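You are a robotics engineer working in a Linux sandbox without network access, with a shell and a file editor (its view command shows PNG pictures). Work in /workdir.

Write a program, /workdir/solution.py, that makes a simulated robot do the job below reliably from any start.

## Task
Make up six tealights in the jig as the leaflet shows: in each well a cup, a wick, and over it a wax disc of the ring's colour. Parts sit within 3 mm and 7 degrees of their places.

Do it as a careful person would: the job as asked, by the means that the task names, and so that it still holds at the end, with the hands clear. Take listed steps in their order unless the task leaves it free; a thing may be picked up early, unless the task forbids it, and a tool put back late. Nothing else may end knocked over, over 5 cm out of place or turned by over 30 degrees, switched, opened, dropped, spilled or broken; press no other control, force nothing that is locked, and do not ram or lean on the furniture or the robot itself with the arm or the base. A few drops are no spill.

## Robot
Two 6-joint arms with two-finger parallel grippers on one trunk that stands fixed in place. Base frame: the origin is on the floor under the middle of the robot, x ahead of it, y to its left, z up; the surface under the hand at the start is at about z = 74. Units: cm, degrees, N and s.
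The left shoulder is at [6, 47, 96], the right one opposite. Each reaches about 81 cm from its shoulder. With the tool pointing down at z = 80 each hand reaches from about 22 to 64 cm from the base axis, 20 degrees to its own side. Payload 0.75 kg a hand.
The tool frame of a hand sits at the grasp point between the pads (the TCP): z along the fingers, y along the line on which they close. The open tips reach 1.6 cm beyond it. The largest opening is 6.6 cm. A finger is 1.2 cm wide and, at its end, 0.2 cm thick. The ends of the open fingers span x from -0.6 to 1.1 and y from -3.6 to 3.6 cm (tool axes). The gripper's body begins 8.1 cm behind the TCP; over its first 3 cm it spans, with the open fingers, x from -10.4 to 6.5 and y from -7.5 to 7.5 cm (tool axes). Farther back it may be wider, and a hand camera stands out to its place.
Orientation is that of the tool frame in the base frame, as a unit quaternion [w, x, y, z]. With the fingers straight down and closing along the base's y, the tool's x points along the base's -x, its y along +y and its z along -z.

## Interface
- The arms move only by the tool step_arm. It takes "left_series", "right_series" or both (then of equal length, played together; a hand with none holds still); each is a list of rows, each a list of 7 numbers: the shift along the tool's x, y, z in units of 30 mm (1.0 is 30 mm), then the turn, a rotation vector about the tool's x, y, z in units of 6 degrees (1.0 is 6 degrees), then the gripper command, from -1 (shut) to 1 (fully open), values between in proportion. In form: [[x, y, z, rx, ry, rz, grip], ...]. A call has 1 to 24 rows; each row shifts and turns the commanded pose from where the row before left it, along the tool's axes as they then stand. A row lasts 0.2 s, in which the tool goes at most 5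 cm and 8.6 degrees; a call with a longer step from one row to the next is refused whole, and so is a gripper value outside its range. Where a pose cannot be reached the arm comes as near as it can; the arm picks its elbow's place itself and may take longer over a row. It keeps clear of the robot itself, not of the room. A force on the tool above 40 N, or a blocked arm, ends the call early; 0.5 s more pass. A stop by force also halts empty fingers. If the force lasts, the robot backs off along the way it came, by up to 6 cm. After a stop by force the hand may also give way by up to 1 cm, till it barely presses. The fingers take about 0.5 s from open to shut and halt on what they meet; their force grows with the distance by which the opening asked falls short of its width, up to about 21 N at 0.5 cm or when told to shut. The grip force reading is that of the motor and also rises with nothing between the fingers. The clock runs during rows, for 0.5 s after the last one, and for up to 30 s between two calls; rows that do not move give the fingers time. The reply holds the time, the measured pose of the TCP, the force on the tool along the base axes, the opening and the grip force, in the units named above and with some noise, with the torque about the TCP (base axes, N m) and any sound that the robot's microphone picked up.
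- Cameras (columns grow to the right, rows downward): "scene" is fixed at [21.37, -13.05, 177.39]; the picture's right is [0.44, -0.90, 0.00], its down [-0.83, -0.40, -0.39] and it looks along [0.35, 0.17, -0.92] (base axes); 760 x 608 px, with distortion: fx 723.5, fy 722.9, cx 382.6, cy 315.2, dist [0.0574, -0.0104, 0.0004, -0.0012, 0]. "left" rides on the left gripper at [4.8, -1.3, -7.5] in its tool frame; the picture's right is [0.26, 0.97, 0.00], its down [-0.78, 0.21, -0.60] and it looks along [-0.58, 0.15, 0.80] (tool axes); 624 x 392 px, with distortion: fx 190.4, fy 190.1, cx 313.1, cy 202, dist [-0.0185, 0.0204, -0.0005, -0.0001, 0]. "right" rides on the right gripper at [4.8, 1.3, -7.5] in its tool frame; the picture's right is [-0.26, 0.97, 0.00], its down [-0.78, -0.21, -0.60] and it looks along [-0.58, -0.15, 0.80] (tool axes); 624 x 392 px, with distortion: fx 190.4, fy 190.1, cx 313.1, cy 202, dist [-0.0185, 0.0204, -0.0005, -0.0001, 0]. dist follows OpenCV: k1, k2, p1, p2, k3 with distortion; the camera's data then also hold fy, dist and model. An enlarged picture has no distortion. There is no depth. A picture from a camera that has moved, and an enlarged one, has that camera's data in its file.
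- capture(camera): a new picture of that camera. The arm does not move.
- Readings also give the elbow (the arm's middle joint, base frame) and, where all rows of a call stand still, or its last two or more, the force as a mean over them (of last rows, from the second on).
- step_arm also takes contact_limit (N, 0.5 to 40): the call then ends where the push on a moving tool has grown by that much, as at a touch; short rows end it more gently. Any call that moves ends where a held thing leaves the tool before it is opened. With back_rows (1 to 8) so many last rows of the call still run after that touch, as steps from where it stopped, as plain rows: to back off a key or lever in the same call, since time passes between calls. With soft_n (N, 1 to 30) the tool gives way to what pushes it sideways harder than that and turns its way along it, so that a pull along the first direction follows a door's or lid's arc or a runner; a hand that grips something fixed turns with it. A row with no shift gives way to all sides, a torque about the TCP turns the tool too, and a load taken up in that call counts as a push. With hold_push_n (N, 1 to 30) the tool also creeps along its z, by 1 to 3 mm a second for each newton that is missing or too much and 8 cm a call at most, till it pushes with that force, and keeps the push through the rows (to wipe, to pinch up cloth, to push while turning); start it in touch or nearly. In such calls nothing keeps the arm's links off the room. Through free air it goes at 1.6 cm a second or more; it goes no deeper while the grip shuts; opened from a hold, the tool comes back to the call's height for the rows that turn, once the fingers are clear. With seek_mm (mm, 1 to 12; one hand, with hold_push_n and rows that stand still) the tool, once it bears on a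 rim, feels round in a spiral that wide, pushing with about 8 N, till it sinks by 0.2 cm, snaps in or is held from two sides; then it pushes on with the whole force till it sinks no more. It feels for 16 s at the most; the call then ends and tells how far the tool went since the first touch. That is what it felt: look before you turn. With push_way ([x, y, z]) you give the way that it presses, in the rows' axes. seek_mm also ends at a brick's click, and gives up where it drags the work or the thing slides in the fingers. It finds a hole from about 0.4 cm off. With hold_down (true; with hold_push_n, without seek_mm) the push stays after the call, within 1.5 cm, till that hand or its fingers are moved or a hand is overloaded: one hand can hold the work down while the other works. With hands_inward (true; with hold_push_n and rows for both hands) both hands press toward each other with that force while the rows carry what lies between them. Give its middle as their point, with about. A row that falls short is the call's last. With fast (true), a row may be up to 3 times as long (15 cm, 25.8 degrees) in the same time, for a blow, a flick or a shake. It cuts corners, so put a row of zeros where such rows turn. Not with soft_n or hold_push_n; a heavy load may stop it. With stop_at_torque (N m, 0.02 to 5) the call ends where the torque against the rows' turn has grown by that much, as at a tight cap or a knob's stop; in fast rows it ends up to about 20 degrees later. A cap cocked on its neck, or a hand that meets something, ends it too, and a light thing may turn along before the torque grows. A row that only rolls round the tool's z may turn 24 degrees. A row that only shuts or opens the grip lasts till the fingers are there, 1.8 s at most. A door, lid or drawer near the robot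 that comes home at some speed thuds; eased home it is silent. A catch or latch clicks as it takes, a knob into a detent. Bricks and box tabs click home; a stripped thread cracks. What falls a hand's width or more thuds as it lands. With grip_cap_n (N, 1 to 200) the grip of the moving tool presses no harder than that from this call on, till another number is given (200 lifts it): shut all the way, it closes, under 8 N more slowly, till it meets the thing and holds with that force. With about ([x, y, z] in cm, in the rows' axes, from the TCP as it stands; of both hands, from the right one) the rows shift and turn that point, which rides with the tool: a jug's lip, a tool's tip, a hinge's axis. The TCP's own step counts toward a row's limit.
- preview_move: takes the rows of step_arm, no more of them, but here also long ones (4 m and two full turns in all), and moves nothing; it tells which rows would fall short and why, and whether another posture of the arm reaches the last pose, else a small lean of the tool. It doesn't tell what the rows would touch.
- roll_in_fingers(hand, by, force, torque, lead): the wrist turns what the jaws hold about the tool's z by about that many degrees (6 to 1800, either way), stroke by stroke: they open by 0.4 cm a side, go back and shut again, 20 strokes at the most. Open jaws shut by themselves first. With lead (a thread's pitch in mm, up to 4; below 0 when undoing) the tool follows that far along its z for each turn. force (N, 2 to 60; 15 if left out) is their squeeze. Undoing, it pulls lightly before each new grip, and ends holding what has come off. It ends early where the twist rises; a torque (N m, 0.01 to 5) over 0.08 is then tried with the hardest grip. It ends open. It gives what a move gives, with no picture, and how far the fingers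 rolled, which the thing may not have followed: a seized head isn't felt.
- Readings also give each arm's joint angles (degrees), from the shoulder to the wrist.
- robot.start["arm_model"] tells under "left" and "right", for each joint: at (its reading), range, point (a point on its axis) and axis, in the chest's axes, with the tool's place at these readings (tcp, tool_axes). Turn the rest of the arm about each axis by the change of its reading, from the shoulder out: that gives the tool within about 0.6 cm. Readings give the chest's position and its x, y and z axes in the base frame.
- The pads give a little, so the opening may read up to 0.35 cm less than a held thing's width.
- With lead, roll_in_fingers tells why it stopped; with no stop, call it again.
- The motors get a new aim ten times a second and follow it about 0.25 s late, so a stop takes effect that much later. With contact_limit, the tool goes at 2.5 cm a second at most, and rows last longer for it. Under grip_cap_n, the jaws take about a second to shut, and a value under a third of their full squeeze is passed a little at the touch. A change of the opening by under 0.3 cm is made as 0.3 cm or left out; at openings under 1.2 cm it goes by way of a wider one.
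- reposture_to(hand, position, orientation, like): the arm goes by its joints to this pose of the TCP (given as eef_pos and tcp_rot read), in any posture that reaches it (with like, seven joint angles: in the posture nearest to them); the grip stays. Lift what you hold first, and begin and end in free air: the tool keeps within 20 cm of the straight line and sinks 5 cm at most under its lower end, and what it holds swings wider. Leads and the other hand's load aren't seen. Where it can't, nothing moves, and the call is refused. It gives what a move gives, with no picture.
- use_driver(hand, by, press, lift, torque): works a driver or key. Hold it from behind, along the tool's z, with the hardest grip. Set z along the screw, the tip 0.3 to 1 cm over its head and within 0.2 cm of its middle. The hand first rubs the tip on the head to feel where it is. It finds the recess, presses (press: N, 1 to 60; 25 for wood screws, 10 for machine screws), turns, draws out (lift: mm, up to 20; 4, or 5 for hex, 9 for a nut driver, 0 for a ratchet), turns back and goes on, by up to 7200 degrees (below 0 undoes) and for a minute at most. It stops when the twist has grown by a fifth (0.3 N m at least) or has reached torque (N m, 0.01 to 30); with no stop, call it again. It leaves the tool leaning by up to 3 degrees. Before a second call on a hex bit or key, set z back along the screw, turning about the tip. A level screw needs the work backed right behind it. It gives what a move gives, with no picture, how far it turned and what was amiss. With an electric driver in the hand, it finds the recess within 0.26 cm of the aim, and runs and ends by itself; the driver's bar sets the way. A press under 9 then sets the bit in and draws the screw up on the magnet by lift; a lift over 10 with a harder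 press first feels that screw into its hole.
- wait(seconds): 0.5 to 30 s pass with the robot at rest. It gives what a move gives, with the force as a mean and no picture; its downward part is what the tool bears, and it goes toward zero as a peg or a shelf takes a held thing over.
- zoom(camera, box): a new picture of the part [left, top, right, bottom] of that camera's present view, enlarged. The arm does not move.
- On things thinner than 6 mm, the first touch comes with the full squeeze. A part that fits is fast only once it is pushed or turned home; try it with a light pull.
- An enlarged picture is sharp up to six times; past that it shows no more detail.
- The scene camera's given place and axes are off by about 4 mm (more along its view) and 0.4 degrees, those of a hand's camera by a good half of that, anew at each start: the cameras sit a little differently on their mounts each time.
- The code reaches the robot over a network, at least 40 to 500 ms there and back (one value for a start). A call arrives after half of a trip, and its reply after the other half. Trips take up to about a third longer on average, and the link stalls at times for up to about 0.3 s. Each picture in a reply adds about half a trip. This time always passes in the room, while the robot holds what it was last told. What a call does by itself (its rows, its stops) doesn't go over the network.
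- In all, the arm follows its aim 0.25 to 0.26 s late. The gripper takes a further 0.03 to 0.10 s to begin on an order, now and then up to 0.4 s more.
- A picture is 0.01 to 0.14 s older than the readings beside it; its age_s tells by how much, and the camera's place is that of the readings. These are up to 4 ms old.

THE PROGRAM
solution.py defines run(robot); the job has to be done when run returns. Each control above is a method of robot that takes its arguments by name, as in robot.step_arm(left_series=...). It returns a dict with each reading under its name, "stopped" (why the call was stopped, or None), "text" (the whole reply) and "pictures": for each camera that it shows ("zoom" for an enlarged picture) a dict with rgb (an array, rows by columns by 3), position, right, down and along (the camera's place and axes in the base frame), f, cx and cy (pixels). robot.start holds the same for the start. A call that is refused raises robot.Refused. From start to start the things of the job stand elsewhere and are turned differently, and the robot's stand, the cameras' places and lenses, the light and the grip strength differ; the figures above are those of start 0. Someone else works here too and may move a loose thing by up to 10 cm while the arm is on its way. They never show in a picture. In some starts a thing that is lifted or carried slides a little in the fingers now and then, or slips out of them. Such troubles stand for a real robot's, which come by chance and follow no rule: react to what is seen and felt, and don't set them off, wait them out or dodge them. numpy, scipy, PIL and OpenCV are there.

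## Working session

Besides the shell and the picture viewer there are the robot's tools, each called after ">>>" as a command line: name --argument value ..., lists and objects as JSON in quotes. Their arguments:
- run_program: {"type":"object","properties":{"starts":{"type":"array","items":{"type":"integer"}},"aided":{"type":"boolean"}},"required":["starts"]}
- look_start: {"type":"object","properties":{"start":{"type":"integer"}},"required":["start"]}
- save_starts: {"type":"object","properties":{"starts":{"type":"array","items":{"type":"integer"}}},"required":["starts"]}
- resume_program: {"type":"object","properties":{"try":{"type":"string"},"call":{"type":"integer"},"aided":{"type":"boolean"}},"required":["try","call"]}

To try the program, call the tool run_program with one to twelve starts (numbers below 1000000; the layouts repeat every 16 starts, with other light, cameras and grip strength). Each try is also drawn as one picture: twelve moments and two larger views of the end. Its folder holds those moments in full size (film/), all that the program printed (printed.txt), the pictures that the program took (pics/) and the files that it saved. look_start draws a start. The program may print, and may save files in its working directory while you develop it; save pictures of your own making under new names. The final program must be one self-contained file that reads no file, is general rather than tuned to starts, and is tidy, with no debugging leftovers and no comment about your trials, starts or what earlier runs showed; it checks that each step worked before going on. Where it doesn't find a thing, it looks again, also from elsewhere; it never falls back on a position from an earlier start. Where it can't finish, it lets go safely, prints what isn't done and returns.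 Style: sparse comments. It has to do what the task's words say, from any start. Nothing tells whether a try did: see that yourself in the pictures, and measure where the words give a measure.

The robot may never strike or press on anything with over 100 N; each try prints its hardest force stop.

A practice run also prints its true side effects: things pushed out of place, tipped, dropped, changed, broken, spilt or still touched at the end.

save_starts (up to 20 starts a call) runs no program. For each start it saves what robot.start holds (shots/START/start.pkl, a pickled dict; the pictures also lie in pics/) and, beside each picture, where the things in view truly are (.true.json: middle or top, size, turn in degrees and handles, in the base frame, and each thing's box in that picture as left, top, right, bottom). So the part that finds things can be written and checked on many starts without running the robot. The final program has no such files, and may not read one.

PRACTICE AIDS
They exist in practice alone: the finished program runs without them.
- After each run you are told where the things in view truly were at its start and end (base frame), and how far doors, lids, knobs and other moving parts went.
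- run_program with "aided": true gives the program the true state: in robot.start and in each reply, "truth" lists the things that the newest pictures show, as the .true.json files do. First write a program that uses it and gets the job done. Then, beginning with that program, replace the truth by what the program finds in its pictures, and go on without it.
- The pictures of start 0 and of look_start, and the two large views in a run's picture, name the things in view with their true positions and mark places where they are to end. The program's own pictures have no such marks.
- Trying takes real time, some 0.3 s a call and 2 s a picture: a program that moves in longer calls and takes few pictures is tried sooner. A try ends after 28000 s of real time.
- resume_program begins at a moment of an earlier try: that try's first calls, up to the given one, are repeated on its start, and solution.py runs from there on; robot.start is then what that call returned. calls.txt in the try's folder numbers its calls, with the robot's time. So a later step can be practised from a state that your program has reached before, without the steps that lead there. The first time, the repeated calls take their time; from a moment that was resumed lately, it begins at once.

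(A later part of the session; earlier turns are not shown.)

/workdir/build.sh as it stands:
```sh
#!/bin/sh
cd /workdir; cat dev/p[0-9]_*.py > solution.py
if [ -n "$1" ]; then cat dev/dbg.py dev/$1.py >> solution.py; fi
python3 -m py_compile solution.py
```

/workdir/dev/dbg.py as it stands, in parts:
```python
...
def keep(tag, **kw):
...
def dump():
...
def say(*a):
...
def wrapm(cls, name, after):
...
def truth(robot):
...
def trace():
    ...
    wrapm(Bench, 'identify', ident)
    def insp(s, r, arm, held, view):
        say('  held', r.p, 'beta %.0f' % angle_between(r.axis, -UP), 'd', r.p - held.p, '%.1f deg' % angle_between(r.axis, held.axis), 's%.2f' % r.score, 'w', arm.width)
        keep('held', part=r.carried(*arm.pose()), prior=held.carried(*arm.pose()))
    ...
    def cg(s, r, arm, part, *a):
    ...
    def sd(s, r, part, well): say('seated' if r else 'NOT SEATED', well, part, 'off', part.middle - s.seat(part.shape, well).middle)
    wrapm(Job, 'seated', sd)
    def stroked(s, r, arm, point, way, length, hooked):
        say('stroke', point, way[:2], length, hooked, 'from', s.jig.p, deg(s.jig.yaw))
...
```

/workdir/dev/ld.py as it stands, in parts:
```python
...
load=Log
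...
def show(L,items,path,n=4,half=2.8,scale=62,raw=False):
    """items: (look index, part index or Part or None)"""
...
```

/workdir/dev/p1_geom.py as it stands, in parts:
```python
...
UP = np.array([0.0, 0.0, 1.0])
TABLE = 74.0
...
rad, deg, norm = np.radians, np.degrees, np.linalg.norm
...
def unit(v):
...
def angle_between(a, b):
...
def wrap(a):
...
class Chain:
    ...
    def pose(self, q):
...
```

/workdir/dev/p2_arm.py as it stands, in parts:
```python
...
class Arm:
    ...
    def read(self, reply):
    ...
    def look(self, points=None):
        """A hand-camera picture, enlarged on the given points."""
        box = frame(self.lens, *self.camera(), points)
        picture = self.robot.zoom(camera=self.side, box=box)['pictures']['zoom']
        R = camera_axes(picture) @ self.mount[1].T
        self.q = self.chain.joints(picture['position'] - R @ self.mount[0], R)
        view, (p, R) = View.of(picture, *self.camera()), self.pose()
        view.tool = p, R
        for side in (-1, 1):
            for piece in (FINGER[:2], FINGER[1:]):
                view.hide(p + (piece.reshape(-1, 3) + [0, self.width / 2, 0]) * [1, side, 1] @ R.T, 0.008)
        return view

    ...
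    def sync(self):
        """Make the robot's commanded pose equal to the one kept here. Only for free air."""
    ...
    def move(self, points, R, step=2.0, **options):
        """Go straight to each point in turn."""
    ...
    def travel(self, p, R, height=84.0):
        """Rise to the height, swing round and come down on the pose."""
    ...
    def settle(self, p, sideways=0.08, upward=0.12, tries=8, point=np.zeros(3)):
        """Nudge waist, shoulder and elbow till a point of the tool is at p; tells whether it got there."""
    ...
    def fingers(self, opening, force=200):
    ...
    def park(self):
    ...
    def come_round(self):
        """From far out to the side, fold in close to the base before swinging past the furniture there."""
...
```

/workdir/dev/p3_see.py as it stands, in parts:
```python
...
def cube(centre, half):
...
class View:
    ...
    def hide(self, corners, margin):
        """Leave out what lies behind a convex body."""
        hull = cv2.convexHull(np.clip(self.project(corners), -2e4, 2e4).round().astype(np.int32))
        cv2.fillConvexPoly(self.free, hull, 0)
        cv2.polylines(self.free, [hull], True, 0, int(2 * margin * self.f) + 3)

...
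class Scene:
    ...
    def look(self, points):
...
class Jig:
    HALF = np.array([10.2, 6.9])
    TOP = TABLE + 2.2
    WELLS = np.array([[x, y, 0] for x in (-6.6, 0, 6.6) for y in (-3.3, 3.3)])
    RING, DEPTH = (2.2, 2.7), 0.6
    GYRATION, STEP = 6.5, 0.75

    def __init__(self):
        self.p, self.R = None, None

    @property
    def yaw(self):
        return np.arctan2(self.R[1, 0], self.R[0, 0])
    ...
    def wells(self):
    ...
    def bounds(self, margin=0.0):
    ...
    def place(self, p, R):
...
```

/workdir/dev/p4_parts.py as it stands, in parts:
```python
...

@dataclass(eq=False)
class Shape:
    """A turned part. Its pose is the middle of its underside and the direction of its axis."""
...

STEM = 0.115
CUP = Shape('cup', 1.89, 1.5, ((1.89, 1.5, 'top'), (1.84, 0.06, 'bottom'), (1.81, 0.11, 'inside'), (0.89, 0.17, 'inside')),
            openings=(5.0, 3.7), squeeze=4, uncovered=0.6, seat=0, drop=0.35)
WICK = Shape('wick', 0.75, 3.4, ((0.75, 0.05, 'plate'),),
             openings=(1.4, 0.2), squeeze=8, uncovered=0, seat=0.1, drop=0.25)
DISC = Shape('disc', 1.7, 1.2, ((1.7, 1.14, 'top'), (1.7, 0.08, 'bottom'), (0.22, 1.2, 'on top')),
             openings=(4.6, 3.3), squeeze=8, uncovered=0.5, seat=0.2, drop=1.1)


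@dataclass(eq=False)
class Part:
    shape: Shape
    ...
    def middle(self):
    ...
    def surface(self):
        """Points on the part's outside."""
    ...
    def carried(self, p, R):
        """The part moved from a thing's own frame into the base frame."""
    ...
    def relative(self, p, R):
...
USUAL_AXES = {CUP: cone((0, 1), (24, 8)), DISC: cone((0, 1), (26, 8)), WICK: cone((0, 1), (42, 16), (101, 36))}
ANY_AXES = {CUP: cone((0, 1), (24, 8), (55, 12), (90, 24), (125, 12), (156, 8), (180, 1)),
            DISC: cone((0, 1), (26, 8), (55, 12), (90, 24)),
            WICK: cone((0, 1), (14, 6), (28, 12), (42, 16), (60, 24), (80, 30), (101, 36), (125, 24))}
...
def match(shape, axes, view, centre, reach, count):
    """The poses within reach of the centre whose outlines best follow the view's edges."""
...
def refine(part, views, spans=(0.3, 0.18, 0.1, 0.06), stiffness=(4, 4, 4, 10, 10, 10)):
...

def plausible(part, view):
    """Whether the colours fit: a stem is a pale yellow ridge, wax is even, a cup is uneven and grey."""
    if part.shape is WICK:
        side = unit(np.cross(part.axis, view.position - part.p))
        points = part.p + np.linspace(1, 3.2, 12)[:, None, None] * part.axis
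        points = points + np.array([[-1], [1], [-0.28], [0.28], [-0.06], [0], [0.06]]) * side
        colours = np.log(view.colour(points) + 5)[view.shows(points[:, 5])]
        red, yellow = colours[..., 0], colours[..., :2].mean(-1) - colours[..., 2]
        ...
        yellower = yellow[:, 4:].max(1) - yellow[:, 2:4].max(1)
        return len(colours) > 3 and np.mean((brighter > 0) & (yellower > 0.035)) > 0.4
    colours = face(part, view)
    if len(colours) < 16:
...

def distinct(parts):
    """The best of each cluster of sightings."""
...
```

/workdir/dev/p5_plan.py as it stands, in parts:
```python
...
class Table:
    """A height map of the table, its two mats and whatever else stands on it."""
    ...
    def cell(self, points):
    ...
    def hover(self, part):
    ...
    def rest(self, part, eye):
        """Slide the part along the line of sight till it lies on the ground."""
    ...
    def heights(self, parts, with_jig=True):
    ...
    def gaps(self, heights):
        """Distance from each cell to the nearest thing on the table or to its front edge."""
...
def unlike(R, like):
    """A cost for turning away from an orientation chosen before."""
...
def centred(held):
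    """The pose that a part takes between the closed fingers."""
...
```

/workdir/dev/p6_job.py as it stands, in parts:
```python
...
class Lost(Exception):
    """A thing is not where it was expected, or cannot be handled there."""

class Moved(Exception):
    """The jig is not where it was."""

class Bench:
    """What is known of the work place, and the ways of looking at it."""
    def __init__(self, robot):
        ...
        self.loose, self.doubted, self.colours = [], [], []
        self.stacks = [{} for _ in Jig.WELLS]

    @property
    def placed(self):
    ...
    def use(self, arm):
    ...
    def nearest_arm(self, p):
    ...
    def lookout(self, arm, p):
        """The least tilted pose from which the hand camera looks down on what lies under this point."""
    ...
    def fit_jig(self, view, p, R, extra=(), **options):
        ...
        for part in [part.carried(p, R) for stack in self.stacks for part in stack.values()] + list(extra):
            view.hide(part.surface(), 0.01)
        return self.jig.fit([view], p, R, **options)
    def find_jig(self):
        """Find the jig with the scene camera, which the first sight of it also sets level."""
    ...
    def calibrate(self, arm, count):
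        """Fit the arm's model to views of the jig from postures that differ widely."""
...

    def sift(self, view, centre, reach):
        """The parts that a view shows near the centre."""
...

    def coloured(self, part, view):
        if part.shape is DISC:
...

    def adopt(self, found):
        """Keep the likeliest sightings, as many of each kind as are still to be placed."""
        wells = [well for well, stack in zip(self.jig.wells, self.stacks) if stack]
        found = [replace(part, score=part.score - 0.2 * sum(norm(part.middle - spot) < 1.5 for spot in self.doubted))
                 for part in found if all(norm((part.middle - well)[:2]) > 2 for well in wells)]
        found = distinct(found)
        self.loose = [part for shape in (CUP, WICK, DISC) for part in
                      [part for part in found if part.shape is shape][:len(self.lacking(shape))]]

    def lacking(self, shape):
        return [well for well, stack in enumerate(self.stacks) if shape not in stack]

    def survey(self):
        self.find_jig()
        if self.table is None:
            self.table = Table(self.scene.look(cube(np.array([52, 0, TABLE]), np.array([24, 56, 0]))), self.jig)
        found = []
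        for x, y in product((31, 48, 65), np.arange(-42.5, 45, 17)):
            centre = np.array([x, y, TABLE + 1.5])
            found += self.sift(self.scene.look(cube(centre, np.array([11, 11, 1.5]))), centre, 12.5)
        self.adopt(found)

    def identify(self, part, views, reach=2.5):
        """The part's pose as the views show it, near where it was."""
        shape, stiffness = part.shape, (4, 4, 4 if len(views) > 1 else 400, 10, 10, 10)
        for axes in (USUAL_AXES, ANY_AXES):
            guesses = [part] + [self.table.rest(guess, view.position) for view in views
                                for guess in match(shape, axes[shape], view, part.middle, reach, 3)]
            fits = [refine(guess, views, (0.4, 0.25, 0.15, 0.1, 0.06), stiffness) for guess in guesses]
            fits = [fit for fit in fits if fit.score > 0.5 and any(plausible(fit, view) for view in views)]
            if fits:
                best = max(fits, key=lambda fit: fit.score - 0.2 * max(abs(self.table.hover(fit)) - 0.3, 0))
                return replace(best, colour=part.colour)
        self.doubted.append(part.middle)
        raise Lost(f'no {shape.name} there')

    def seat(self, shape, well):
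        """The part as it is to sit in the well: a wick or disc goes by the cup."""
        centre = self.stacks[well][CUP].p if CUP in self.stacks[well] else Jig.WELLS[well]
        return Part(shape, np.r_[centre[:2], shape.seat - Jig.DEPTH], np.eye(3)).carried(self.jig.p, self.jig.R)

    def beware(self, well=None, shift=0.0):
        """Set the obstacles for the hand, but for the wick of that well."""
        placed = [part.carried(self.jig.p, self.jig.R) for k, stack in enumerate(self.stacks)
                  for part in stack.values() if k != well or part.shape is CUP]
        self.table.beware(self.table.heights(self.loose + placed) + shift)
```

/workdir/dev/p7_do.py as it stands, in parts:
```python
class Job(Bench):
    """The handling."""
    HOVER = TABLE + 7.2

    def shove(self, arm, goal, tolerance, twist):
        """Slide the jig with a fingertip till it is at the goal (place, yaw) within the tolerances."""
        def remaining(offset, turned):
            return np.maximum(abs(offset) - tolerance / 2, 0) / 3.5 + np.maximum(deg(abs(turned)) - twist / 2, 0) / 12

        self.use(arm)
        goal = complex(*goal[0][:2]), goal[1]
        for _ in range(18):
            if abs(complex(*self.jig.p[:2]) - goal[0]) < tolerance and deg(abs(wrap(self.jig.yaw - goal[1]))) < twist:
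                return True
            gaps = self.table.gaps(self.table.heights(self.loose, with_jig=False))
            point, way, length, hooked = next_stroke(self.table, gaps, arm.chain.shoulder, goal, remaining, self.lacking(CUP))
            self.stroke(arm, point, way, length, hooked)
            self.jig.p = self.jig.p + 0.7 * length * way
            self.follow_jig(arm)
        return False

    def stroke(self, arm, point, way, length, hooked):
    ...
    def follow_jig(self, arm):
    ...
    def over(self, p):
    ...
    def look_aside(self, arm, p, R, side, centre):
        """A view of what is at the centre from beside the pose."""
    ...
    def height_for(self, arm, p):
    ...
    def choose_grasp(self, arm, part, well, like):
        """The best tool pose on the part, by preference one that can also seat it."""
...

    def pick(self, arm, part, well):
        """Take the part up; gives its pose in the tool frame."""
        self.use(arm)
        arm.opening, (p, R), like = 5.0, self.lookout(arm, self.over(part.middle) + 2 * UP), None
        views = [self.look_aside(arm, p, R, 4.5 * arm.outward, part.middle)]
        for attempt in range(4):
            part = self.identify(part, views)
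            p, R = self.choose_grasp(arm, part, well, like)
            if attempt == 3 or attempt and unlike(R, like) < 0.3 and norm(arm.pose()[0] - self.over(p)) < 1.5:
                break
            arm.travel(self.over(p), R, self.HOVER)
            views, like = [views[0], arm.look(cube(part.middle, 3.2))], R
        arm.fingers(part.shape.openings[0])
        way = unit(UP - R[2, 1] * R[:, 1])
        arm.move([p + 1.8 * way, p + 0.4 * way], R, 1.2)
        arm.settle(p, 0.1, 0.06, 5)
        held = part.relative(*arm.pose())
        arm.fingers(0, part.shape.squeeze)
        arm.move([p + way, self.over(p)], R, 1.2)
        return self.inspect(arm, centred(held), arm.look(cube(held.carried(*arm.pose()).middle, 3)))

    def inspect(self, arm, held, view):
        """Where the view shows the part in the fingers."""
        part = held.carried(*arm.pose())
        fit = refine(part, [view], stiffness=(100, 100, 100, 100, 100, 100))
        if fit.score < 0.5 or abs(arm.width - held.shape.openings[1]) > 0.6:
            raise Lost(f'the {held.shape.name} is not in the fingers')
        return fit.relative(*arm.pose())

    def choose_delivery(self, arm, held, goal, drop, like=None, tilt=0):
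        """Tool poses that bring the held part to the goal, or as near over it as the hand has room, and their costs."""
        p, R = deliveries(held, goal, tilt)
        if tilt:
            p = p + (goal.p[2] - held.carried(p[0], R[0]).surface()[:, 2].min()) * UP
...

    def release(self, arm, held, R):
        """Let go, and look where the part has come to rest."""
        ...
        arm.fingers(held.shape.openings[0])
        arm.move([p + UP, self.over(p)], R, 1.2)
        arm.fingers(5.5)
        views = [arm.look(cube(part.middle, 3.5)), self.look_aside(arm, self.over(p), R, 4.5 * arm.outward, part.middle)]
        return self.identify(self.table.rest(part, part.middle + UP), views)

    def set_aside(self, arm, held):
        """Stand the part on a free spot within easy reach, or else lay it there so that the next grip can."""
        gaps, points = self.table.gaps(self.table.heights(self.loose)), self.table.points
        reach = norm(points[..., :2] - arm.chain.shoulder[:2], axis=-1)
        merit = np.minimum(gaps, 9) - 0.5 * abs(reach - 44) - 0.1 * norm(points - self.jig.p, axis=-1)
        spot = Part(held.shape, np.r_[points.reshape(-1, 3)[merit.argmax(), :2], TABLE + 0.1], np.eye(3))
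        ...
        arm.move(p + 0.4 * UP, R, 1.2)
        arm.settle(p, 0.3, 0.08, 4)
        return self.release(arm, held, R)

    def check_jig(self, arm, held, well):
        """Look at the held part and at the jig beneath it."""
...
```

View /tmp/o.png

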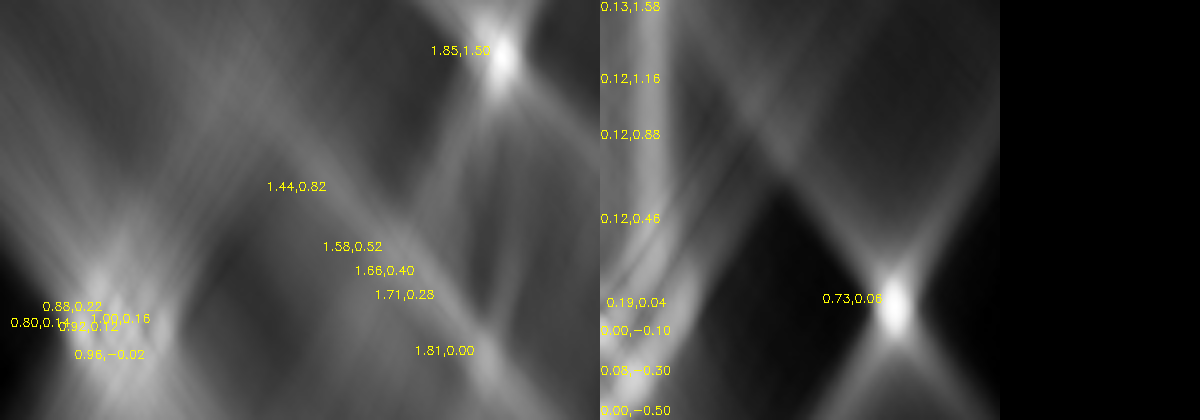

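```bash
cd /workdir && cat > dev/ed.py <<'EOF'
def sub(f, a, b):
    f='/workdir/dev/'+f; s=open(f).read(); assert s.count(a)==1,(f,a,s.count(a)); open(f,'w').write(s.replace(a,b))
def cut(f, a, b, new):
    f='/workdir/dev/'+f; s=open(f).read(); i=s.index(a); j=s.index(b,i) if b else len(s); open(f,'w').write(s[:i]+new+s[j:])
EOF
python3 - <<'EOF'
exec(open('/workdir/dev/ed.py').read())
cut('p4_parts.py',"STEM = 0.115","@dataclass(eq=False)\nclass Part",'''STEM = 0.115
CUP = Shape('cup', 1.84, 1.5, ((1.84, 1.5, 'top'), (1.81, 0.03, 'bottom'), (1.77, 0.1, 'inside'), (0.88, 0.15, 'inside')),
            openings=(5.0, 3.7), squeeze=4, uncovered=0.6, seat=0, drop=0.35)
WICK = Shape('wick', 0.735, 3.4, ((0.735, 0.05, 'plate'),),
             openings=(1.4, 0.2), squeeze=8, uncovered=0, seat=0.1, drop=0.25)
DISC = Shape('disc', 1.66, 1.2, ((1.66, 1.14, 'top'), (1.66, 0.08, 'bottom'), (0.22, 1.2, 'on top')),
             openings=(4.6, 3.3), squeeze=8, uncovered=0.5, seat=0.2, drop=1.1)
SHAPES = CUP, WICK, DISC


''')
sub('p4_parts.py','''def plausible(part, view):
    """Whether the colours fit: a stem is a pale yellow ridge, wax is even, a cup is uneven and grey."""''','''def plausible(part, view, in_cup=False):
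    """Whether the colours fit: a stem is pale yellow, wax is even, a cup is uneven and grey."""''')
sub('p4_parts.py',"np.mean((brighter > 0) & (yellower > 0.035))","np.mean(((brighter > 0) | in_cup) & (yellower > 0.035))")
sub('p3_see.py',"RING, DEPTH = (2.2, 2.7), 0.6","RING, DEPTH = (2.2, 2.7), 0.65")
cut('p6_job.py',"    def sift(","    def coloured(",'''    def sift(self, view, centre, reach, axes, shapes=SHAPES):
        """The parts that a view shows near the centre."""
        found = []
        for shape in shapes:
            for guess in match(shape, axes[shape], view, centre, reach, int(reach * (2.4 if shape is WICK else 0.7))):
                part = self.table.rest(guess, view.position)
                if guess.score < 0.15 or self.table.fixed[self.table.cell(part.p)] > TABLE + 3.4:
                    continue
                part = self.table.rest(refine(part, [view], stiffness=(4, 4, 400, 30, 30, 30)), view.position)
                if part.score > 0.35 and plausible(part, view, self.well_under(part) is not None):
                    found.append(self.coloured(part, view))
        return found

    def well_under(self, part):
        distance = norm((self.jig.wells - part.middle)[:, :2], axis=1)
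        return distance.argmin() if distance.min() < 2.6 else None

''')
cut('p6_job.py',"    def adopt(","    def lacking(",'''    def adopt(self, found):
        """Keep the likeliest sightings, as many of each kind as are still to be placed."""
        found = [replace(part, score=part.score - 0.2 * sum(norm(part.middle - spot) < 1.5 for spot in self.doubted))
                 for part in found if not self.accounted(part)]
        found = distinct([part for part in found if part.score > 0.25])
        self.loose = [part for shape in SHAPES for part in
                      [part for part in found if part.shape is shape][:len(self.lacking(shape))]]

    def accounted(self, part):
        """Whether a sighting is only that of something already placed, or of the well itself."""
        well = self.well_under(part)
        if well is None:
            return False
        if part.shape is WICK and part.tilt > 12:
            return part.score < 0.5
        return part.shape in self.stacks[well] or part.score < 0.55 or (
            part.shape is DISC and WICK not in self.stacks[well] and part.middle[2] < Jig.TOP + 0.5)

''')
cut('p6_job.py',"    def survey(","    def seat(",'''    def survey(self):
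        self.find_jig()
        if self.table is None:
            self.table = Table(self.scene.look(cube(np.array([52, 0, TABLE]), np.array([24, 56, 0]))), self.jig)
        found = []
        for x, y in product((31, 48, 65), np.arange(-42.5, 45, 17)):
            centre = np.array([x, y, TABLE + 1.5])
            found += self.sift(self.scene.look(cube(centre, np.array([11, 11, 1.5]))), centre, 12.5, USUAL_AXES)
        self.adopt(found)

    def wanted(self, shape):
        """Each loose part of this kind with each well that it could go into."""
        return [(part, well) for part in self.loose for well in self.lacking(shape)
                if part.shape is shape and part.colour in ('', self.colours[well])]

    def search(self, shape):
        """Go over the table with the hand cameras, from where a part was last handled, till one is found."""
        spots = [np.array([x, y, TABLE + 1.5]) for x, y in product(range(24, 75, 10), range(-50, 51, 10))
                 if x < self.table.back]
        for centre in sorted([*self.jig.wells, *spots], key=lambda spot: norm(spot - self.latest)):
            arm = self.nearest_arm(centre + 15 * np.sign(self.latest[1]) * np.eye(3)[1])
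            self.use(arm)
            arm.opening = 6.6
            arm.travel(*self.lookout(arm, centre + 13 * UP), 88)
            found = self.sift(arm.look(cube(centre, np.array([9, 9, 1]))), centre, 7.5, ANY_AXES, [shape])
            self.adopt(self.loose + [part for part in found if part.score > 0.5])
            if self.wanted(shape):
                return
        raise Lost(f'no {shape.name} in sight')

    def identify(self, part, views, reach=2.5):
        """The part's pose as the views show it, near where it was."""
        shape, stiffness = part.shape, (4, 4, 4 if len(views) > 1 else 400, 10, 10, 10)
        in_cup = self.well_under(part) is not None
        for axes in (USUAL_AXES, ANY_AXES):
            guesses = [part] + [self.table.rest(guess, view.position) for view in views
                                for guess in match(shape, axes[shape], view, part.middle, reach, 3)]
            fits = [refine(guess, views, (0.4, 0.25, 0.15, 0.1, 0.06), stiffness) for guess in guesses]
            fits = [fit for fit in fits if fit.score > 0.5 and any(plausible(fit, view, in_cup) for view in views)]
            if fits:
                best = max(fits, key=lambda fit: fit.score - 0.2 * max(abs(self.table.hover(fit)) - 0.3, 0))
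                return replace(best, colour=part.colour)
        self.doubted.append(part.middle)
        raise Lost(f'no {shape.name} there')

''')
sub('p6_job.py',"        self.stacks = [{} for _ in Jig.WELLS]\n","        self.stacks, self.latest = [{} for _ in Jig.WELLS], None\n")

sub('p7_do.py','''    HOVER = TABLE + 7.2
''','''    HOVER = TABLE + 7.2
    WORK = np.array([33.0, 0.0, Jig.TOP])  # where both arms reach all wells from above

    def __init__(self, robot):
        super().__init__(robot)
        self.troubles = Lost, Stopped, robot.Refused
        self.home = self.held = None
''')
sub('p7_do.py',"            self.jig.p = self.jig.p + 0.7 * length * way\n            self.follow_jig(arm)\n        return False\n","            self.jig.p = self.jig.p + 0.7 * length * way\n            self.follow_jig(arm)\n        raise Lost('the jig does not slide into place')\n")
sub('p7_do.py',"< twist:\n                return True\n","< twist:\n                return\n")
cut('p7_do.py',"    def pick(","    def choose_delivery(",'''    def pick(self, arm, part, well):
        """Take the part up, unless a close look shows that it sits in a well already."""
        self.use(arm)
        arm.opening, (p, R), like = 5.0, self.lookout(arm, self.over(part.middle) + 2 * UP), None
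        views = [self.look_aside(arm, p, R, 4.5 * arm.outward, part.middle)]
        for attempt in range(4):
            part = self.identify(part, views)
            if attempt and self.claim(part):
                return
            p, R = self.choose_grasp(arm, part, well, like)
            if attempt == 3 or attempt and unlike(R, like) < 0.3 and norm(arm.pose()[0] - self.over(p)) < 1.5:
                break
            arm.travel(self.over(p), R, self.HOVER)
            views, like = [views[0], arm.look(cube(part.middle, 3.2))], R
        arm.fingers(part.shape.openings[0])
        way = unit(UP - R[2, 1] * R[:, 1])
        arm.move([p + 1.8 * way, p + 0.4 * way], R, 1.2)
        arm.settle(p, 0.1, 0.06, 5)
        self.held = centred(part.relative(*arm.pose()))
        arm.fingers(0, part.shape.squeeze)
        arm.move([p + way, self.over(p)], R, 1.2)
        self.inspect(arm)

    def inspect(self, arm):
        """Look where the part is in the fingers."""
        part = self.held.carried(*arm.pose())
        view = arm.look(cube(part.middle, 3))
        fit = refine(part, [view], stiffness=(100, 100, 100, 100, 100, 100))
        if fit.score < 0.3 or abs(arm.width - part.shape.openings[1]) > 0.6:
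            raise Lost(f'the {part.shape.name} is not in the fingers')
        self.held = fit.relative(*arm.pose())

''')
cut('p7_do.py',"    def release(","        arm.move([p + UP",'''    def release(self, arm, R):
        """Let go, and look where the part has come to rest."""
        part, p, self.held = self.held.carried(*arm.pose()), arm.pose()[0], None
        self.latest = part.p
        arm.fingers(part.shape.openings[0])
''')
sub('p7_do.py',"        return self.identify(self.table.rest(part, part.middle + UP), views)\n","""        part = self.identify(self.table.rest(part, part.middle + UP), views)
        if not self.claim(part):
            self.loose.append(part)
""")
sub('p7_do.py',"    def set_aside(self, arm, held):","    def set_aside(self, arm):")
sub('p7_do.py',"        gaps, points = self.table.gaps(self.table.heights(self.loose)), self.table.points\n","        held, gaps, points = self.held, self.table.gaps(self.table.heights(self.loose)), self.table.points\n")
sub('p7_do.py',"- 0.5 * abs(reach - 44) - 0.1 * norm(points - self.jig.p, axis=-1)","- 0.5 * abs(reach - 42) - 0.3 * abs(norm(points - self.jig.p, axis=-1) - 25)")
sub('p7_do.py',"        arm.settle(p, 0.3, 0.08, 4)\n        return self.release(arm, held, R)\n","        arm.settle(p, 0.3, 0.08, 4)\n        self.release(arm, R)\n")
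cut('p7_do.py',"    def check_jig(",None,'''    def check_jig(self, arm, well):
        """Look at the jig past the held part."""
        part = self.held.carried(*arm.pose())
        view = arm.look(cube(self.jig.wells[well], np.array([6, 6, 0])))
        p, R, quality = self.fit_jig(view, self.jig.p, self.jig.R, [part], stiffness=(1, 1, 1, 1e7, 1e7, 3e4))
        if quality < 0.25:
            raise Lost('the jig has been moved')
        self.jig.place(p, R)

    def wick_tip(self, well, views):
        for view in views:
            view.hide(self.held.carried(*view.tool).surface(), 0.01)
        wick = self.identify(self.stacks[well].pop(WICK).carried(self.jig.p, self.jig.R), views, 1.5)
        if not self.claim(wick):
            raise Lost('the wick no longer stands in its place')
        return wick.p + WICK.height * wick.axis

    def insert(self, arm, well):
        """Seat the held part in the well or, where this grip does not allow it, set it down for another."""
        shape, R = self.held.shape, None
        for stage in range(2):
            self.beware(well)
            seat = self.seat(shape, well)
            p, R, cost = self.choose_delivery(arm, self.held, seat, shape.drop + 0.1 * stage, R)
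            if np.isinf(cost.min()):
                return self.set_aside(arm)
            p, R = p[cost.argmin()], R[cost.argmin()]
            if stage:
                break
            above = p + (self.HOVER + 0.2 - self.held.carried(p, R).p[2] - 1.4 * (shape is not DISC)) * UP
            if shape is DISC:
                views = [self.look_aside(arm, above, R, side, seat.p + 1.5 * UP) for side in (4, -4)]
            arm.travel(above, R, self.height_for(arm, above))
            self.check_jig(arm, well)
            self.inspect(arm)
        end = self.held.carried(p, R).p
        if shape is CUP:
            stations = [(seat.p + (Jig.DEPTH + 0.25) * UP, 0.06, 0.15), (end + 0.03 * UP, 0.12, 0.1)]
        elif shape is WICK:
            stations = [(seat.p + 1.8 * UP, 0.3, 0.5), (np.r_[end[:2], max(end[2], seat.p[2] + 0.2)], 0.04, 0.08)]
        else:
            tip = self.wick_tip(well, views)
            stations = [(tip + 0.2 * UP, 0.04, 0.1), (tip - 0.6 * UP, 0.3, 0.5),
                        (seat.p + (CUP.height - shape.seat + 0.2) * UP, 0.06, 0.12), (end, 0.12, 0.08)]
        for point, sideways, upward in stations:
            arm.move(point - R @ self.held.p, R, 0.8)
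            arm.settle(point, sideways, upward, point=self.held.p)
            self.peek(arm)
        self.release(arm, R)

    def peek(self, arm):
        pass

    def claim(self, part):
        """Count the part as placed if it sits as it should in a well that lacks it."""
        well = self.well_under(part)
        if well is None or len(self.stacks[well]) != SHAPES.index(part.shape):
            return False
        offset = part.middle - self.seat(part.shape, well).middle
        if part.tilt > 5 or norm(offset[:2]) > 0.22 or abs(offset[2]) > 0.25 or part.colour not in ('', self.colours[well]):
            return False
        self.stacks[well][part.shape] = part.relative(self.jig.p, self.jig.R)
        return True

    def transfer(self, shape):
        """Take the nearest part of this kind one step nearer to its well."""
        def effort(task):
            shoulder = self.nearest_arm(task[0].p).chain.shoulder
            return norm(task[0].p - shoulder) + 0.1 * norm(self.jig.wells[task[1]] - shoulder)

        if not self.wanted(shape):
            self.search(shape)
        part, well = min(self.wanted(shape), key=effort)
        arm, self.latest = self.nearest_arm(part.p), part.p
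        self.loose.remove(part)
        self.pick(arm, part, well)
        if self.held:
            self.insert(arm, well)

    def get_clear(self):
        """After a mishap, lift the hand and set down what it may still hold."""
        arm = self.busy
        if arm:
            p, R = arm.pose()
            self.latest = p
            arm.move(self.over(p), R, 1.2, learn=False)
            arm.sync()
            if self.held and abs(arm.width - self.held.shape.openings[1]) < 2:
                self.set_aside(arm)
            self.held = None

    def persist(self, step, done, patience):
        """Repeat a step till the work is done, taking stock anew after each mishap."""
        shaken, best, idle = False, 0, 0
        while not done() and idle < patience:
            try:
                if shaken:
                    self.get_clear()
                    self.survey()
                shaken = False
                step()
            except self.troubles as trouble:
                print(trouble)
                shaken = True
            best, idle = max(best, len(self.placed)), 0 if len(self.placed) > best else idle + 1
        return done()

    def begin(self):
        for arm in self.arms:
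            arm.sync()
            arm.come_round()
            arm.park()
        self.survey()
        self.home, self.latest = (self.jig.p, self.jig.yaw), self.jig.p

    def advance(self):
        if norm(self.jig.p - self.WORK) > 4:
            arm = self.nearest_arm(self.jig.p)
            if not arm.sightings:
                self.calibrate(arm, 4)
            self.shove(arm, (self.WORK, self.home[1]), 2, 20)
        for arm in self.arms:
            if len(arm.sightings) < 7:
                self.find_jig()
                self.calibrate(arm, 10)
        self.transfer(next(shape for shape in SHAPES if self.lacking(shape)))

    def jig_is_home(self):
        return norm(self.jig.p - self.home[0]) < 2.5 and deg(abs(wrap(self.jig.yaw - self.home[1]))) < 14

    def put_jig_back(self):
        self.shove(self.nearest_arm(self.home[0]), self.home, 1.5, 8)
        self.find_jig()

    def do(self):
        if not self.persist(self.begin, lambda: self.home is not None, 3):
            print('Not done: nothing is made up, as the jig was not found.')
            return
        self.persist(self.advance, lambda: not self.lacking(DISC), 14)
        self.persist(self.get_clear, lambda: self.held is None, 3)
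        if not self.persist(self.put_jig_back, self.jig_is_home, 4):
            print('Not done: the jig is not back in its place.')
        self.persist(lambda: self.use(None), lambda: self.busy is None, 3)
        for shape in SHAPES:
            if self.lacking(shape):
                print(f'Not done: {len(self.lacking(shape))} of the wells lack their {shape.name}.')


def run(robot):
    Job(robot).do()
''')
cut('p6_job.py',"class Moved","class Bench","")
cut('dbg.py',"    def insp(","    def cg(",'''    fi = Job.inspect
    def insp(s, arm):
        held = s.held; fi(s, arm); r = s.held
        say('  held', r.p, 'beta %.0f' % angle_between(r.axis, -UP), 'd', r.p - held.p, '%.1f deg' % angle_between(r.axis, held.axis), 's%.2f' % r.score, 'w', arm.width)
        keep('held', part=r.carried(*arm.pose()), prior=held.carried(*arm.pose()))
    Job.inspect = insp
''')
cut('dbg.py',"    def sd(","    def stroked(",'''    def sd(s, r, part):
        well = s.well_under(part)
        if well is not None: say('SEATED' if r else 'NOT SEATED', well, part, 'off', part.middle - s.seat(part.shape, well).middle)
    wrapm(Job, 'claim', sd)
    wrapm(Bench, 'survey', lambda s, r: say('survey', s.jig.p, deg(s.jig.yaw), s.loose))
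    def sa(s, r, arm): say('set aside')
    wrapm(Job, 'set_aside', sa)
''')
EOF
cat > dev/e14.py <<'EOF'
def run(robot):
  try:
    job=Job(robot); trace()
    def peek(s,arm):
        if s.held.shape is DISC:
            part=s.held.carried(*arm.pose()); arm.look(cube(part.middle,3)); keep('peek',part=part)
    Job.peek=peek
    job.do()
    keep('end',v=job.scene.look(job.jig.bounds(1)),T=truth(robot))
  finally: dump()
EOF
./build.sh e14
```

```text
(no output)
```

>>> run_program --starts '[4]'

```text
start 4: the program ran to its end; ended at 607 s after 362 calls; force stops 0; side effects: none; picture: runs/021_start4/film.png
truly, at the start (base frame, cm): tealight jig middle [46.2, -2.8, 75.1], turned -2.0 degrees; tealight cup middle [48.0, 40.9, 75.4], turned 144.0 degrees; wick middle [68.6, 37.9, 75.7], turned 162.0 degrees; cream wax disc middle [54.7, -23.2, 75.5], turned -88.0 degrees; tealight cup middle [47.3, 29.0, 75.6], turned 90.0 degrees; wick middle [62.8, 16.6, 75.7], turned 167.0 degrees; red wax disc middle [46.2, -17.4, 75.5], turned -167.0 degrees; tealight cup middle [47.3, 22.0, 75.6], turned 90.0 degrees; wick middle [59.3, 34.1, 76.6], turned 164.0 degrees; green wax disc middle [58.7, -30.1, 75.5], turned 114.0 degrees; tealight cup middle [64.2, 34.3, 75.6], turned 73.0 degrees; wick middle [62.5, -25.5, 76.6], turned -175.0 degrees; red wax disc middle [67.3, -32.3, 75.5], turned -131.0 degrees; tealight cup middle [60.0, 28.1, 75.6], turned -16.0 degrees; wick middle [48.8, -29.6, 76.6], turned -155.0 degrees; green wax disc middle [52.6, -14.8, 75.5], turned 112.0 degrees
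truly, at the end (base frame, cm): tealight jig middle [46.7, -2.3, 75.1], turned -5.0 degrees; tealight cup middle [40.4, 1.6, 76.3], turned 5.0 degrees; wick middle [68.6, 37.9, 75.7], turned 162.0 degrees; cream wax disc middle [54.7, -23.2, 75.5], turned -88.0 degrees; tealight cup middle [46.9, 1.0, 76.3], turned 41.0 degrees; wick middle [62.8, 16.6, 75.7], turned 167.0 degrees; red wax disc middle [46.2, -17.4, 75.5], turned -167.0 degrees; tealight cup middle [53.4, 0.4, 76.3], turned 52.0 degrees; wick middle [59.3, 34.1, 76.6], turned 164.0 degrees; green wax disc middle [58.7, -30.1, 75.5], turned 114.0 degrees; tealight cup middle [52.8, -6.1, 76.3], turned 17.0 degrees; wick middle [62.5, -25.5, 76.6], turned -175.0 degrees; red wax disc middle [67.3, -32.3, 75.5], turned -131.0 degrees; tealight cup middle [39.8, -4.9, 76.3], turned -71.0 degrees; wick middle [32.5, -16.5, 75.7], turned -131.0 degrees; green wax disc middle [52.6, -14.8, 75.5], turned 112.0 degrees
 2.6 deg s0.45 w 3.55
 131   450     settle True [ 0.41  0.23 -0.1 ] (0.06, 0.15)
 131   453     settle True [ 0.17  0.68 -0.49] (0.12, 0.1)
 133   459   ident <cup [34.65 -3.69 75.55] t1@161 s0.69> hover -0.05
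 134   459 SEATED 2 <cup [34.65 -3.69 75.55] t1@161 s0.69> off [-0.02  0.01 -0.02]
 135   466   ident <cup [63.68 34.28 74.9 ] t1@108 s0.72> hover -0.04
 136   466   grasp left tilt 8 beta 7 [0.22 0.   2.37] q [-11.  22. -43.  -2.  61.  -2.] room [0.51]
 137   468   ident <cup [63.71 34.24 74.81] t1@136 s0.71> hover -0.14
 138   468   grasp left tilt 9 beta 7 [0.22 0.   2.37] q [-11.  23. -44.  -2.  60.  -1.] room [0.52]
 138   475     settle True [ 0.19 -0.14  0.11] (0.1, 0.06, 5)
 139   480   held [ 0.36 -0.02  2.46] beta 8 d [ 0.12 -0.02  0.08] 1.5 deg s0.53 w 3.55
 141   486   jig d [ 0.   -0.02  0.02] 0.01 deg q0.80
 142   486   held [0.36 0.01 2.48] beta 9 d [0.   0.03 0.03] 1.5 deg s0.50 w 3.55
 143   489     settle True [-0.38  0.34 -0.84] (0.06, 0.15)
 143   491     settle True [ 0.35 -0.34 -0.07] (0.12, 0.1)
 145   498   ident <cup [41.22 -2.91 75.49] t1@135 s0.68> hover -0.10
 146   498 SEATED 4 <cup [41.22 -2.91 75.49] t1@135 s0.68> off [-0.01  0.01 -0.09]
 147   508   ident <wick [ 48.3  -29.62  74.9 ] t1@-113 s0.77> hover -0.00
 148   508   grasp right tilt 1 beta 0 [ 0.1 -0.   3.6] q [ 21.  43. -80.   3.  53.  -2.] room [1.87]
 149   510   ident <wick [ 48.29 -29.63  74.91] t1@-110 s0.76> hover -0.00
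 150   510   grasp right tilt 1 beta 0 [ 0.1 -0.   3.6] q [ 21.  43. -80.   3.  53.  -5.] room [1.87]
 150   519     settle False [-0.83  0.42 -1.44] (0.1, 0.06, 5)
the wick is not in the fingers
 151   534     settle True [-0.26 -0.72 -0.75] (0.3, 0.08, 4)
 153   540   ident <wick [ 32.04 -16.59  74.03] t1@-102 s0.71> hover 0.02
 154   540 set aside
the jig is not in sight
the jig is not in sight
the jig is not in sight
the jig is not in sight
the jig is not in sight
the jig is not in sight
the jig is not in sight
the jig is not in sight
the jig is not in sight
the jig is not in sight
the jig is not in sight
the jig is not in sight
the jig is not in sight
 180   566 stroke [23.41  3.8  76.24] [ 0.98 -0.19] 6.00 False from [34.22 -0.41 76.24] 7.12
 181   583 stroke [28.83  0.87 76.21] [ 0.93 -0.37] 6.00 False from [38.93 -1.16 76.21] -3.61
 182   599 stroke [34.19 -1.3  76.22] [ 0.92 -0.39] 2.25 False from [44.35 -2.14 76.22] -4.73
the jig is not in sight
Not done: 6 of the wells lack their wick.
Not done: 6 of the wells lack their disc.
```

```bash
cd /workdir && grep -v "settle\|ident\|grasp\|cal " runs/021_start4/printed.txt | head -40 | cut -c1-200; cat > /tmp/a.py <<'EOF'
exec(open('/workdir/dev/ld.py').read())
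L=load('021_start4')
print([(i,x[0]) for i,x in enumerate(L.L) if 146<=i<160])
t=L[150]['tool']; print(L[150]['width'],t[0])
c=t[0]+t[1]@[0.1,0,2.6]
w=Part(WICK,t[0]+t[1]@[0.1,0,3.6],np.eye(3))
print(refine(w,[L[150]['v']],stiffness=(100,)*6))
show(L,[(148,149),(150,w),(150,c),(151,153),(152,153),(155,np.array([34.2,-0.4,76.2]))],'/tmp/o.png',3)
EOF
python3 /tmp/a.py
```

```text
  21     9 survey [45.83 -2.85 76.2 ] -1.80 [<cup [57.4  20.73 74.96] t2@-149 s0.74>, <cup [63.79 34.2  74.96] t2@-132 s0.73>, <cup [59.6  28.   74.96] t2@-133 s0.71>, <cup [46.92 21.92 74.95] t2@-150
  25    67 stroke [37.34  0.72 76.2 ] [-1.    0.03] 6.00 True from [45.83 -2.85 76.2 ] -1.80
  26    84 stroke [31.5   0.68 76.19] [-0.95  0.3 ] 6.00 True from [40.25 -2.67 76.19] 4.79
  56   262   held [0.01 0.   2.29] beta 1 d [0.02 0.   0.08] 1.7 deg s0.59 w 3.55
  58   271   jig d [ 0.01 -0.01  0.  ] 0.01 deg q0.52
  59   271   held [-0.02  0.02  2.31] beta 1 d [-0.02  0.01  0.02] 1.3 deg s0.59 w 3.55
  63   282 SEATED 1 <cup [27.27  2.01 75.54] t1@136 s0.75> off [-0.01  0.01 -0.02]
  68   298   held [-0.01 -0.    2.33] beta 3 d [ 0.06 -0.    0.07] 3.1 deg s0.54 w 3.55
  70   302   jig d [-0.01 -0.02 -0.01] 0.00 deg q0.64
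  71   302   held [-0.01 -0.    2.35] beta 2 d [-0.   -0.    0.02] 0.8 deg s0.60 w 3.55
  75   315 SEATED 3 <cup [33.82  2.76 75.46] t2@147 s0.71> off [-0.02  0.01 -0.08]
  80   333   held [ 0.11 -0.02  2.36] beta 3 d [ 0.16 -0.02  0.13] 3.2 deg s0.59 w 3.55
  82   337   jig d [ 0.    0.04 -0.01] 0.01 deg q0.71
  83   337   held [ 0.1  -0.01  2.37] beta 3 d [-0.01  0.01  0.02] 0.8 deg s0.52 w 3.55
  87   348 SEATED 5 <cup [40.38  3.67 75.44] t1@104 s0.69> off [-0.    0.02 -0.09]
  92   366   held [-0.01  0.03  2.3 ] beta 1 d [0.05 0.03 0.07] 0.3 deg s0.59 w 3.66
  94   372   jig d [0.04 0.   0.03] -0.02 deg q0.72
  95   372   held [-0.02  0.04  2.33] beta 1 d [-0.    0.01  0.03] 0.1 deg s0.64 w 3.66
  99   385 SEATED 0 <cup [28.14 -4.43 75.64] t1@137 s0.71> off [-0.01  0.01  0.08]
no cup there
 122   401 survey [34.22 -0.41 76.2 ] 7.11 [<cup [63.79 34.2  74.96] t2@-135 s0.72>, <cup [53.28 24.71 74.95] t2@-120 s0.71>, <wick [58.92 34.06 74.9 ] t0@177 s0.82>, <wick [ 62.13 -25.6   74.9 ] t0@1
 127   441   held [-0.02  0.03  2.2 ] beta 2 d [-0.1   0.03 -0.05] 2.2 deg s0.61 w 3.63
 129   446   jig d [0.   0.02 0.02] 0.00 deg q0.76
 130   446   held [-0.11  0.04  2.12] beta 3 d [-0.1   0.01 -0.08] 2.6 deg s0.45 w 3.55
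 134   459 SEATED 2 <cup [34.65 -3.69 75.55] t1@161 s0.69> off [-0.02  0.01 -0.02]
 139   480   held [ 0.36 -0.02  2.46] beta 8 d [ 0.12 -0.02  0.08] 1.5 deg s0.53 w 3.55
 141   486   jig d [ 0.   -0.02  0.02] 0.01 deg q0.80
 142   486   held [0.36 0.01 2.48] beta 9 d [0.   0.03 0.03] 1.5 deg s0.50 w 3.55
 146   498 SEATED 4 <cup [41.22 -2.91 75.49] t1@135 s0.68> off [-0.01  0.01 -0.09]
the wick is not in the fingers
 154   540 set aside
the jig is not in sight
the jig is not in sight
the jig is not in sight
the jig is not in sight
the jig is not in sight
the jig is not in sight
the jig is not in sight
the jig is not in sight
the jig is not in sight
[(146, 'look'), (147, 'ident'), (148, 'look'), (149, 'ident'), (150, 'look'), (151, 'look'), (152, 'look'), (153, 'ident'), (154, 'scene'), (155, 'scene'), (156, 'scene'), (157, 'scene'), (158, 'scene'), (159, 'scene')]
0.11 [ 48.23 -29.68  81.07]
<wick [ 48.14 -29.72  77.47] t0@-86 s0.10>
```

View /tmp/o.png

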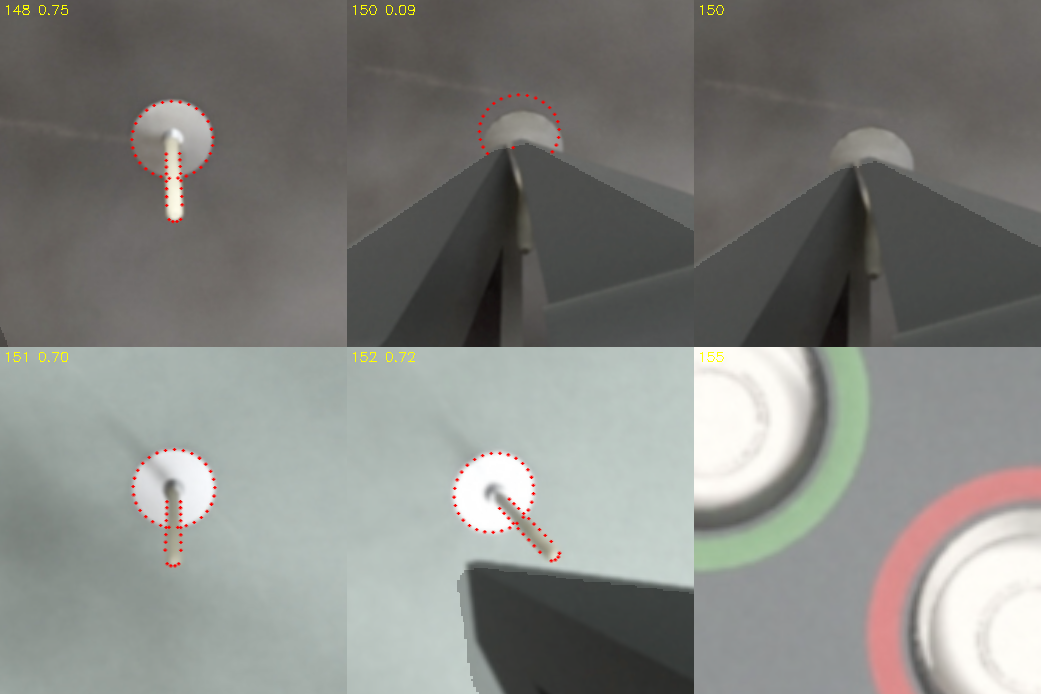

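```bash
cd /workdir && python3 - <<'EOF'
exec(open('/workdir/dev/ed.py').read())
sub('p3_see.py',"int(2 * margin * self.f) + 3)","int(2 * margin * self.f / norm(corners.mean(0) - self.position)) + 3)")
sub('p2_arm.py',"@ R.T, 0.008)","@ R.T, 0.06)")
sub('p6_job.py',"view.hide(part.surface(), 0.01)","view.hide(part.surface(), 0.1)")
sub('p7_do.py',".surface(), 0.01)",".surface(), 0.1)")
EOF
cat > dev/e15.py <<'EOF'
def run(robot):
  try:
    job=Job(robot); trace()
    def peek(s,arm):
        if s.held.shape is DISC:
            part=s.held.carried(*arm.pose()); arm.look(cube(part.middle,3)); keep('peek',part=part)
    Job.peek=peek
    job.begin()
    K=(1,2)
    Job.lacking=lambda s,shape: [w for w in K if shape not in s.stacks[w]]
    fa=Bench.adopt
    def adopt(s,found):
        l=Job.lacking; Job.lacking=lambda s,shape: range(6); fa(s,found); Job.lacking=l
    Bench.adopt=adopt
    job.persist(job.advance, lambda: not job.lacking(DISC), 4)
    job.use(None)
    keep('end',v=job.scene.look(job.jig.bounds(1)),T=truth(robot))
  finally: dump()
EOF
./build.sh e15
```

```text
(no output)
```

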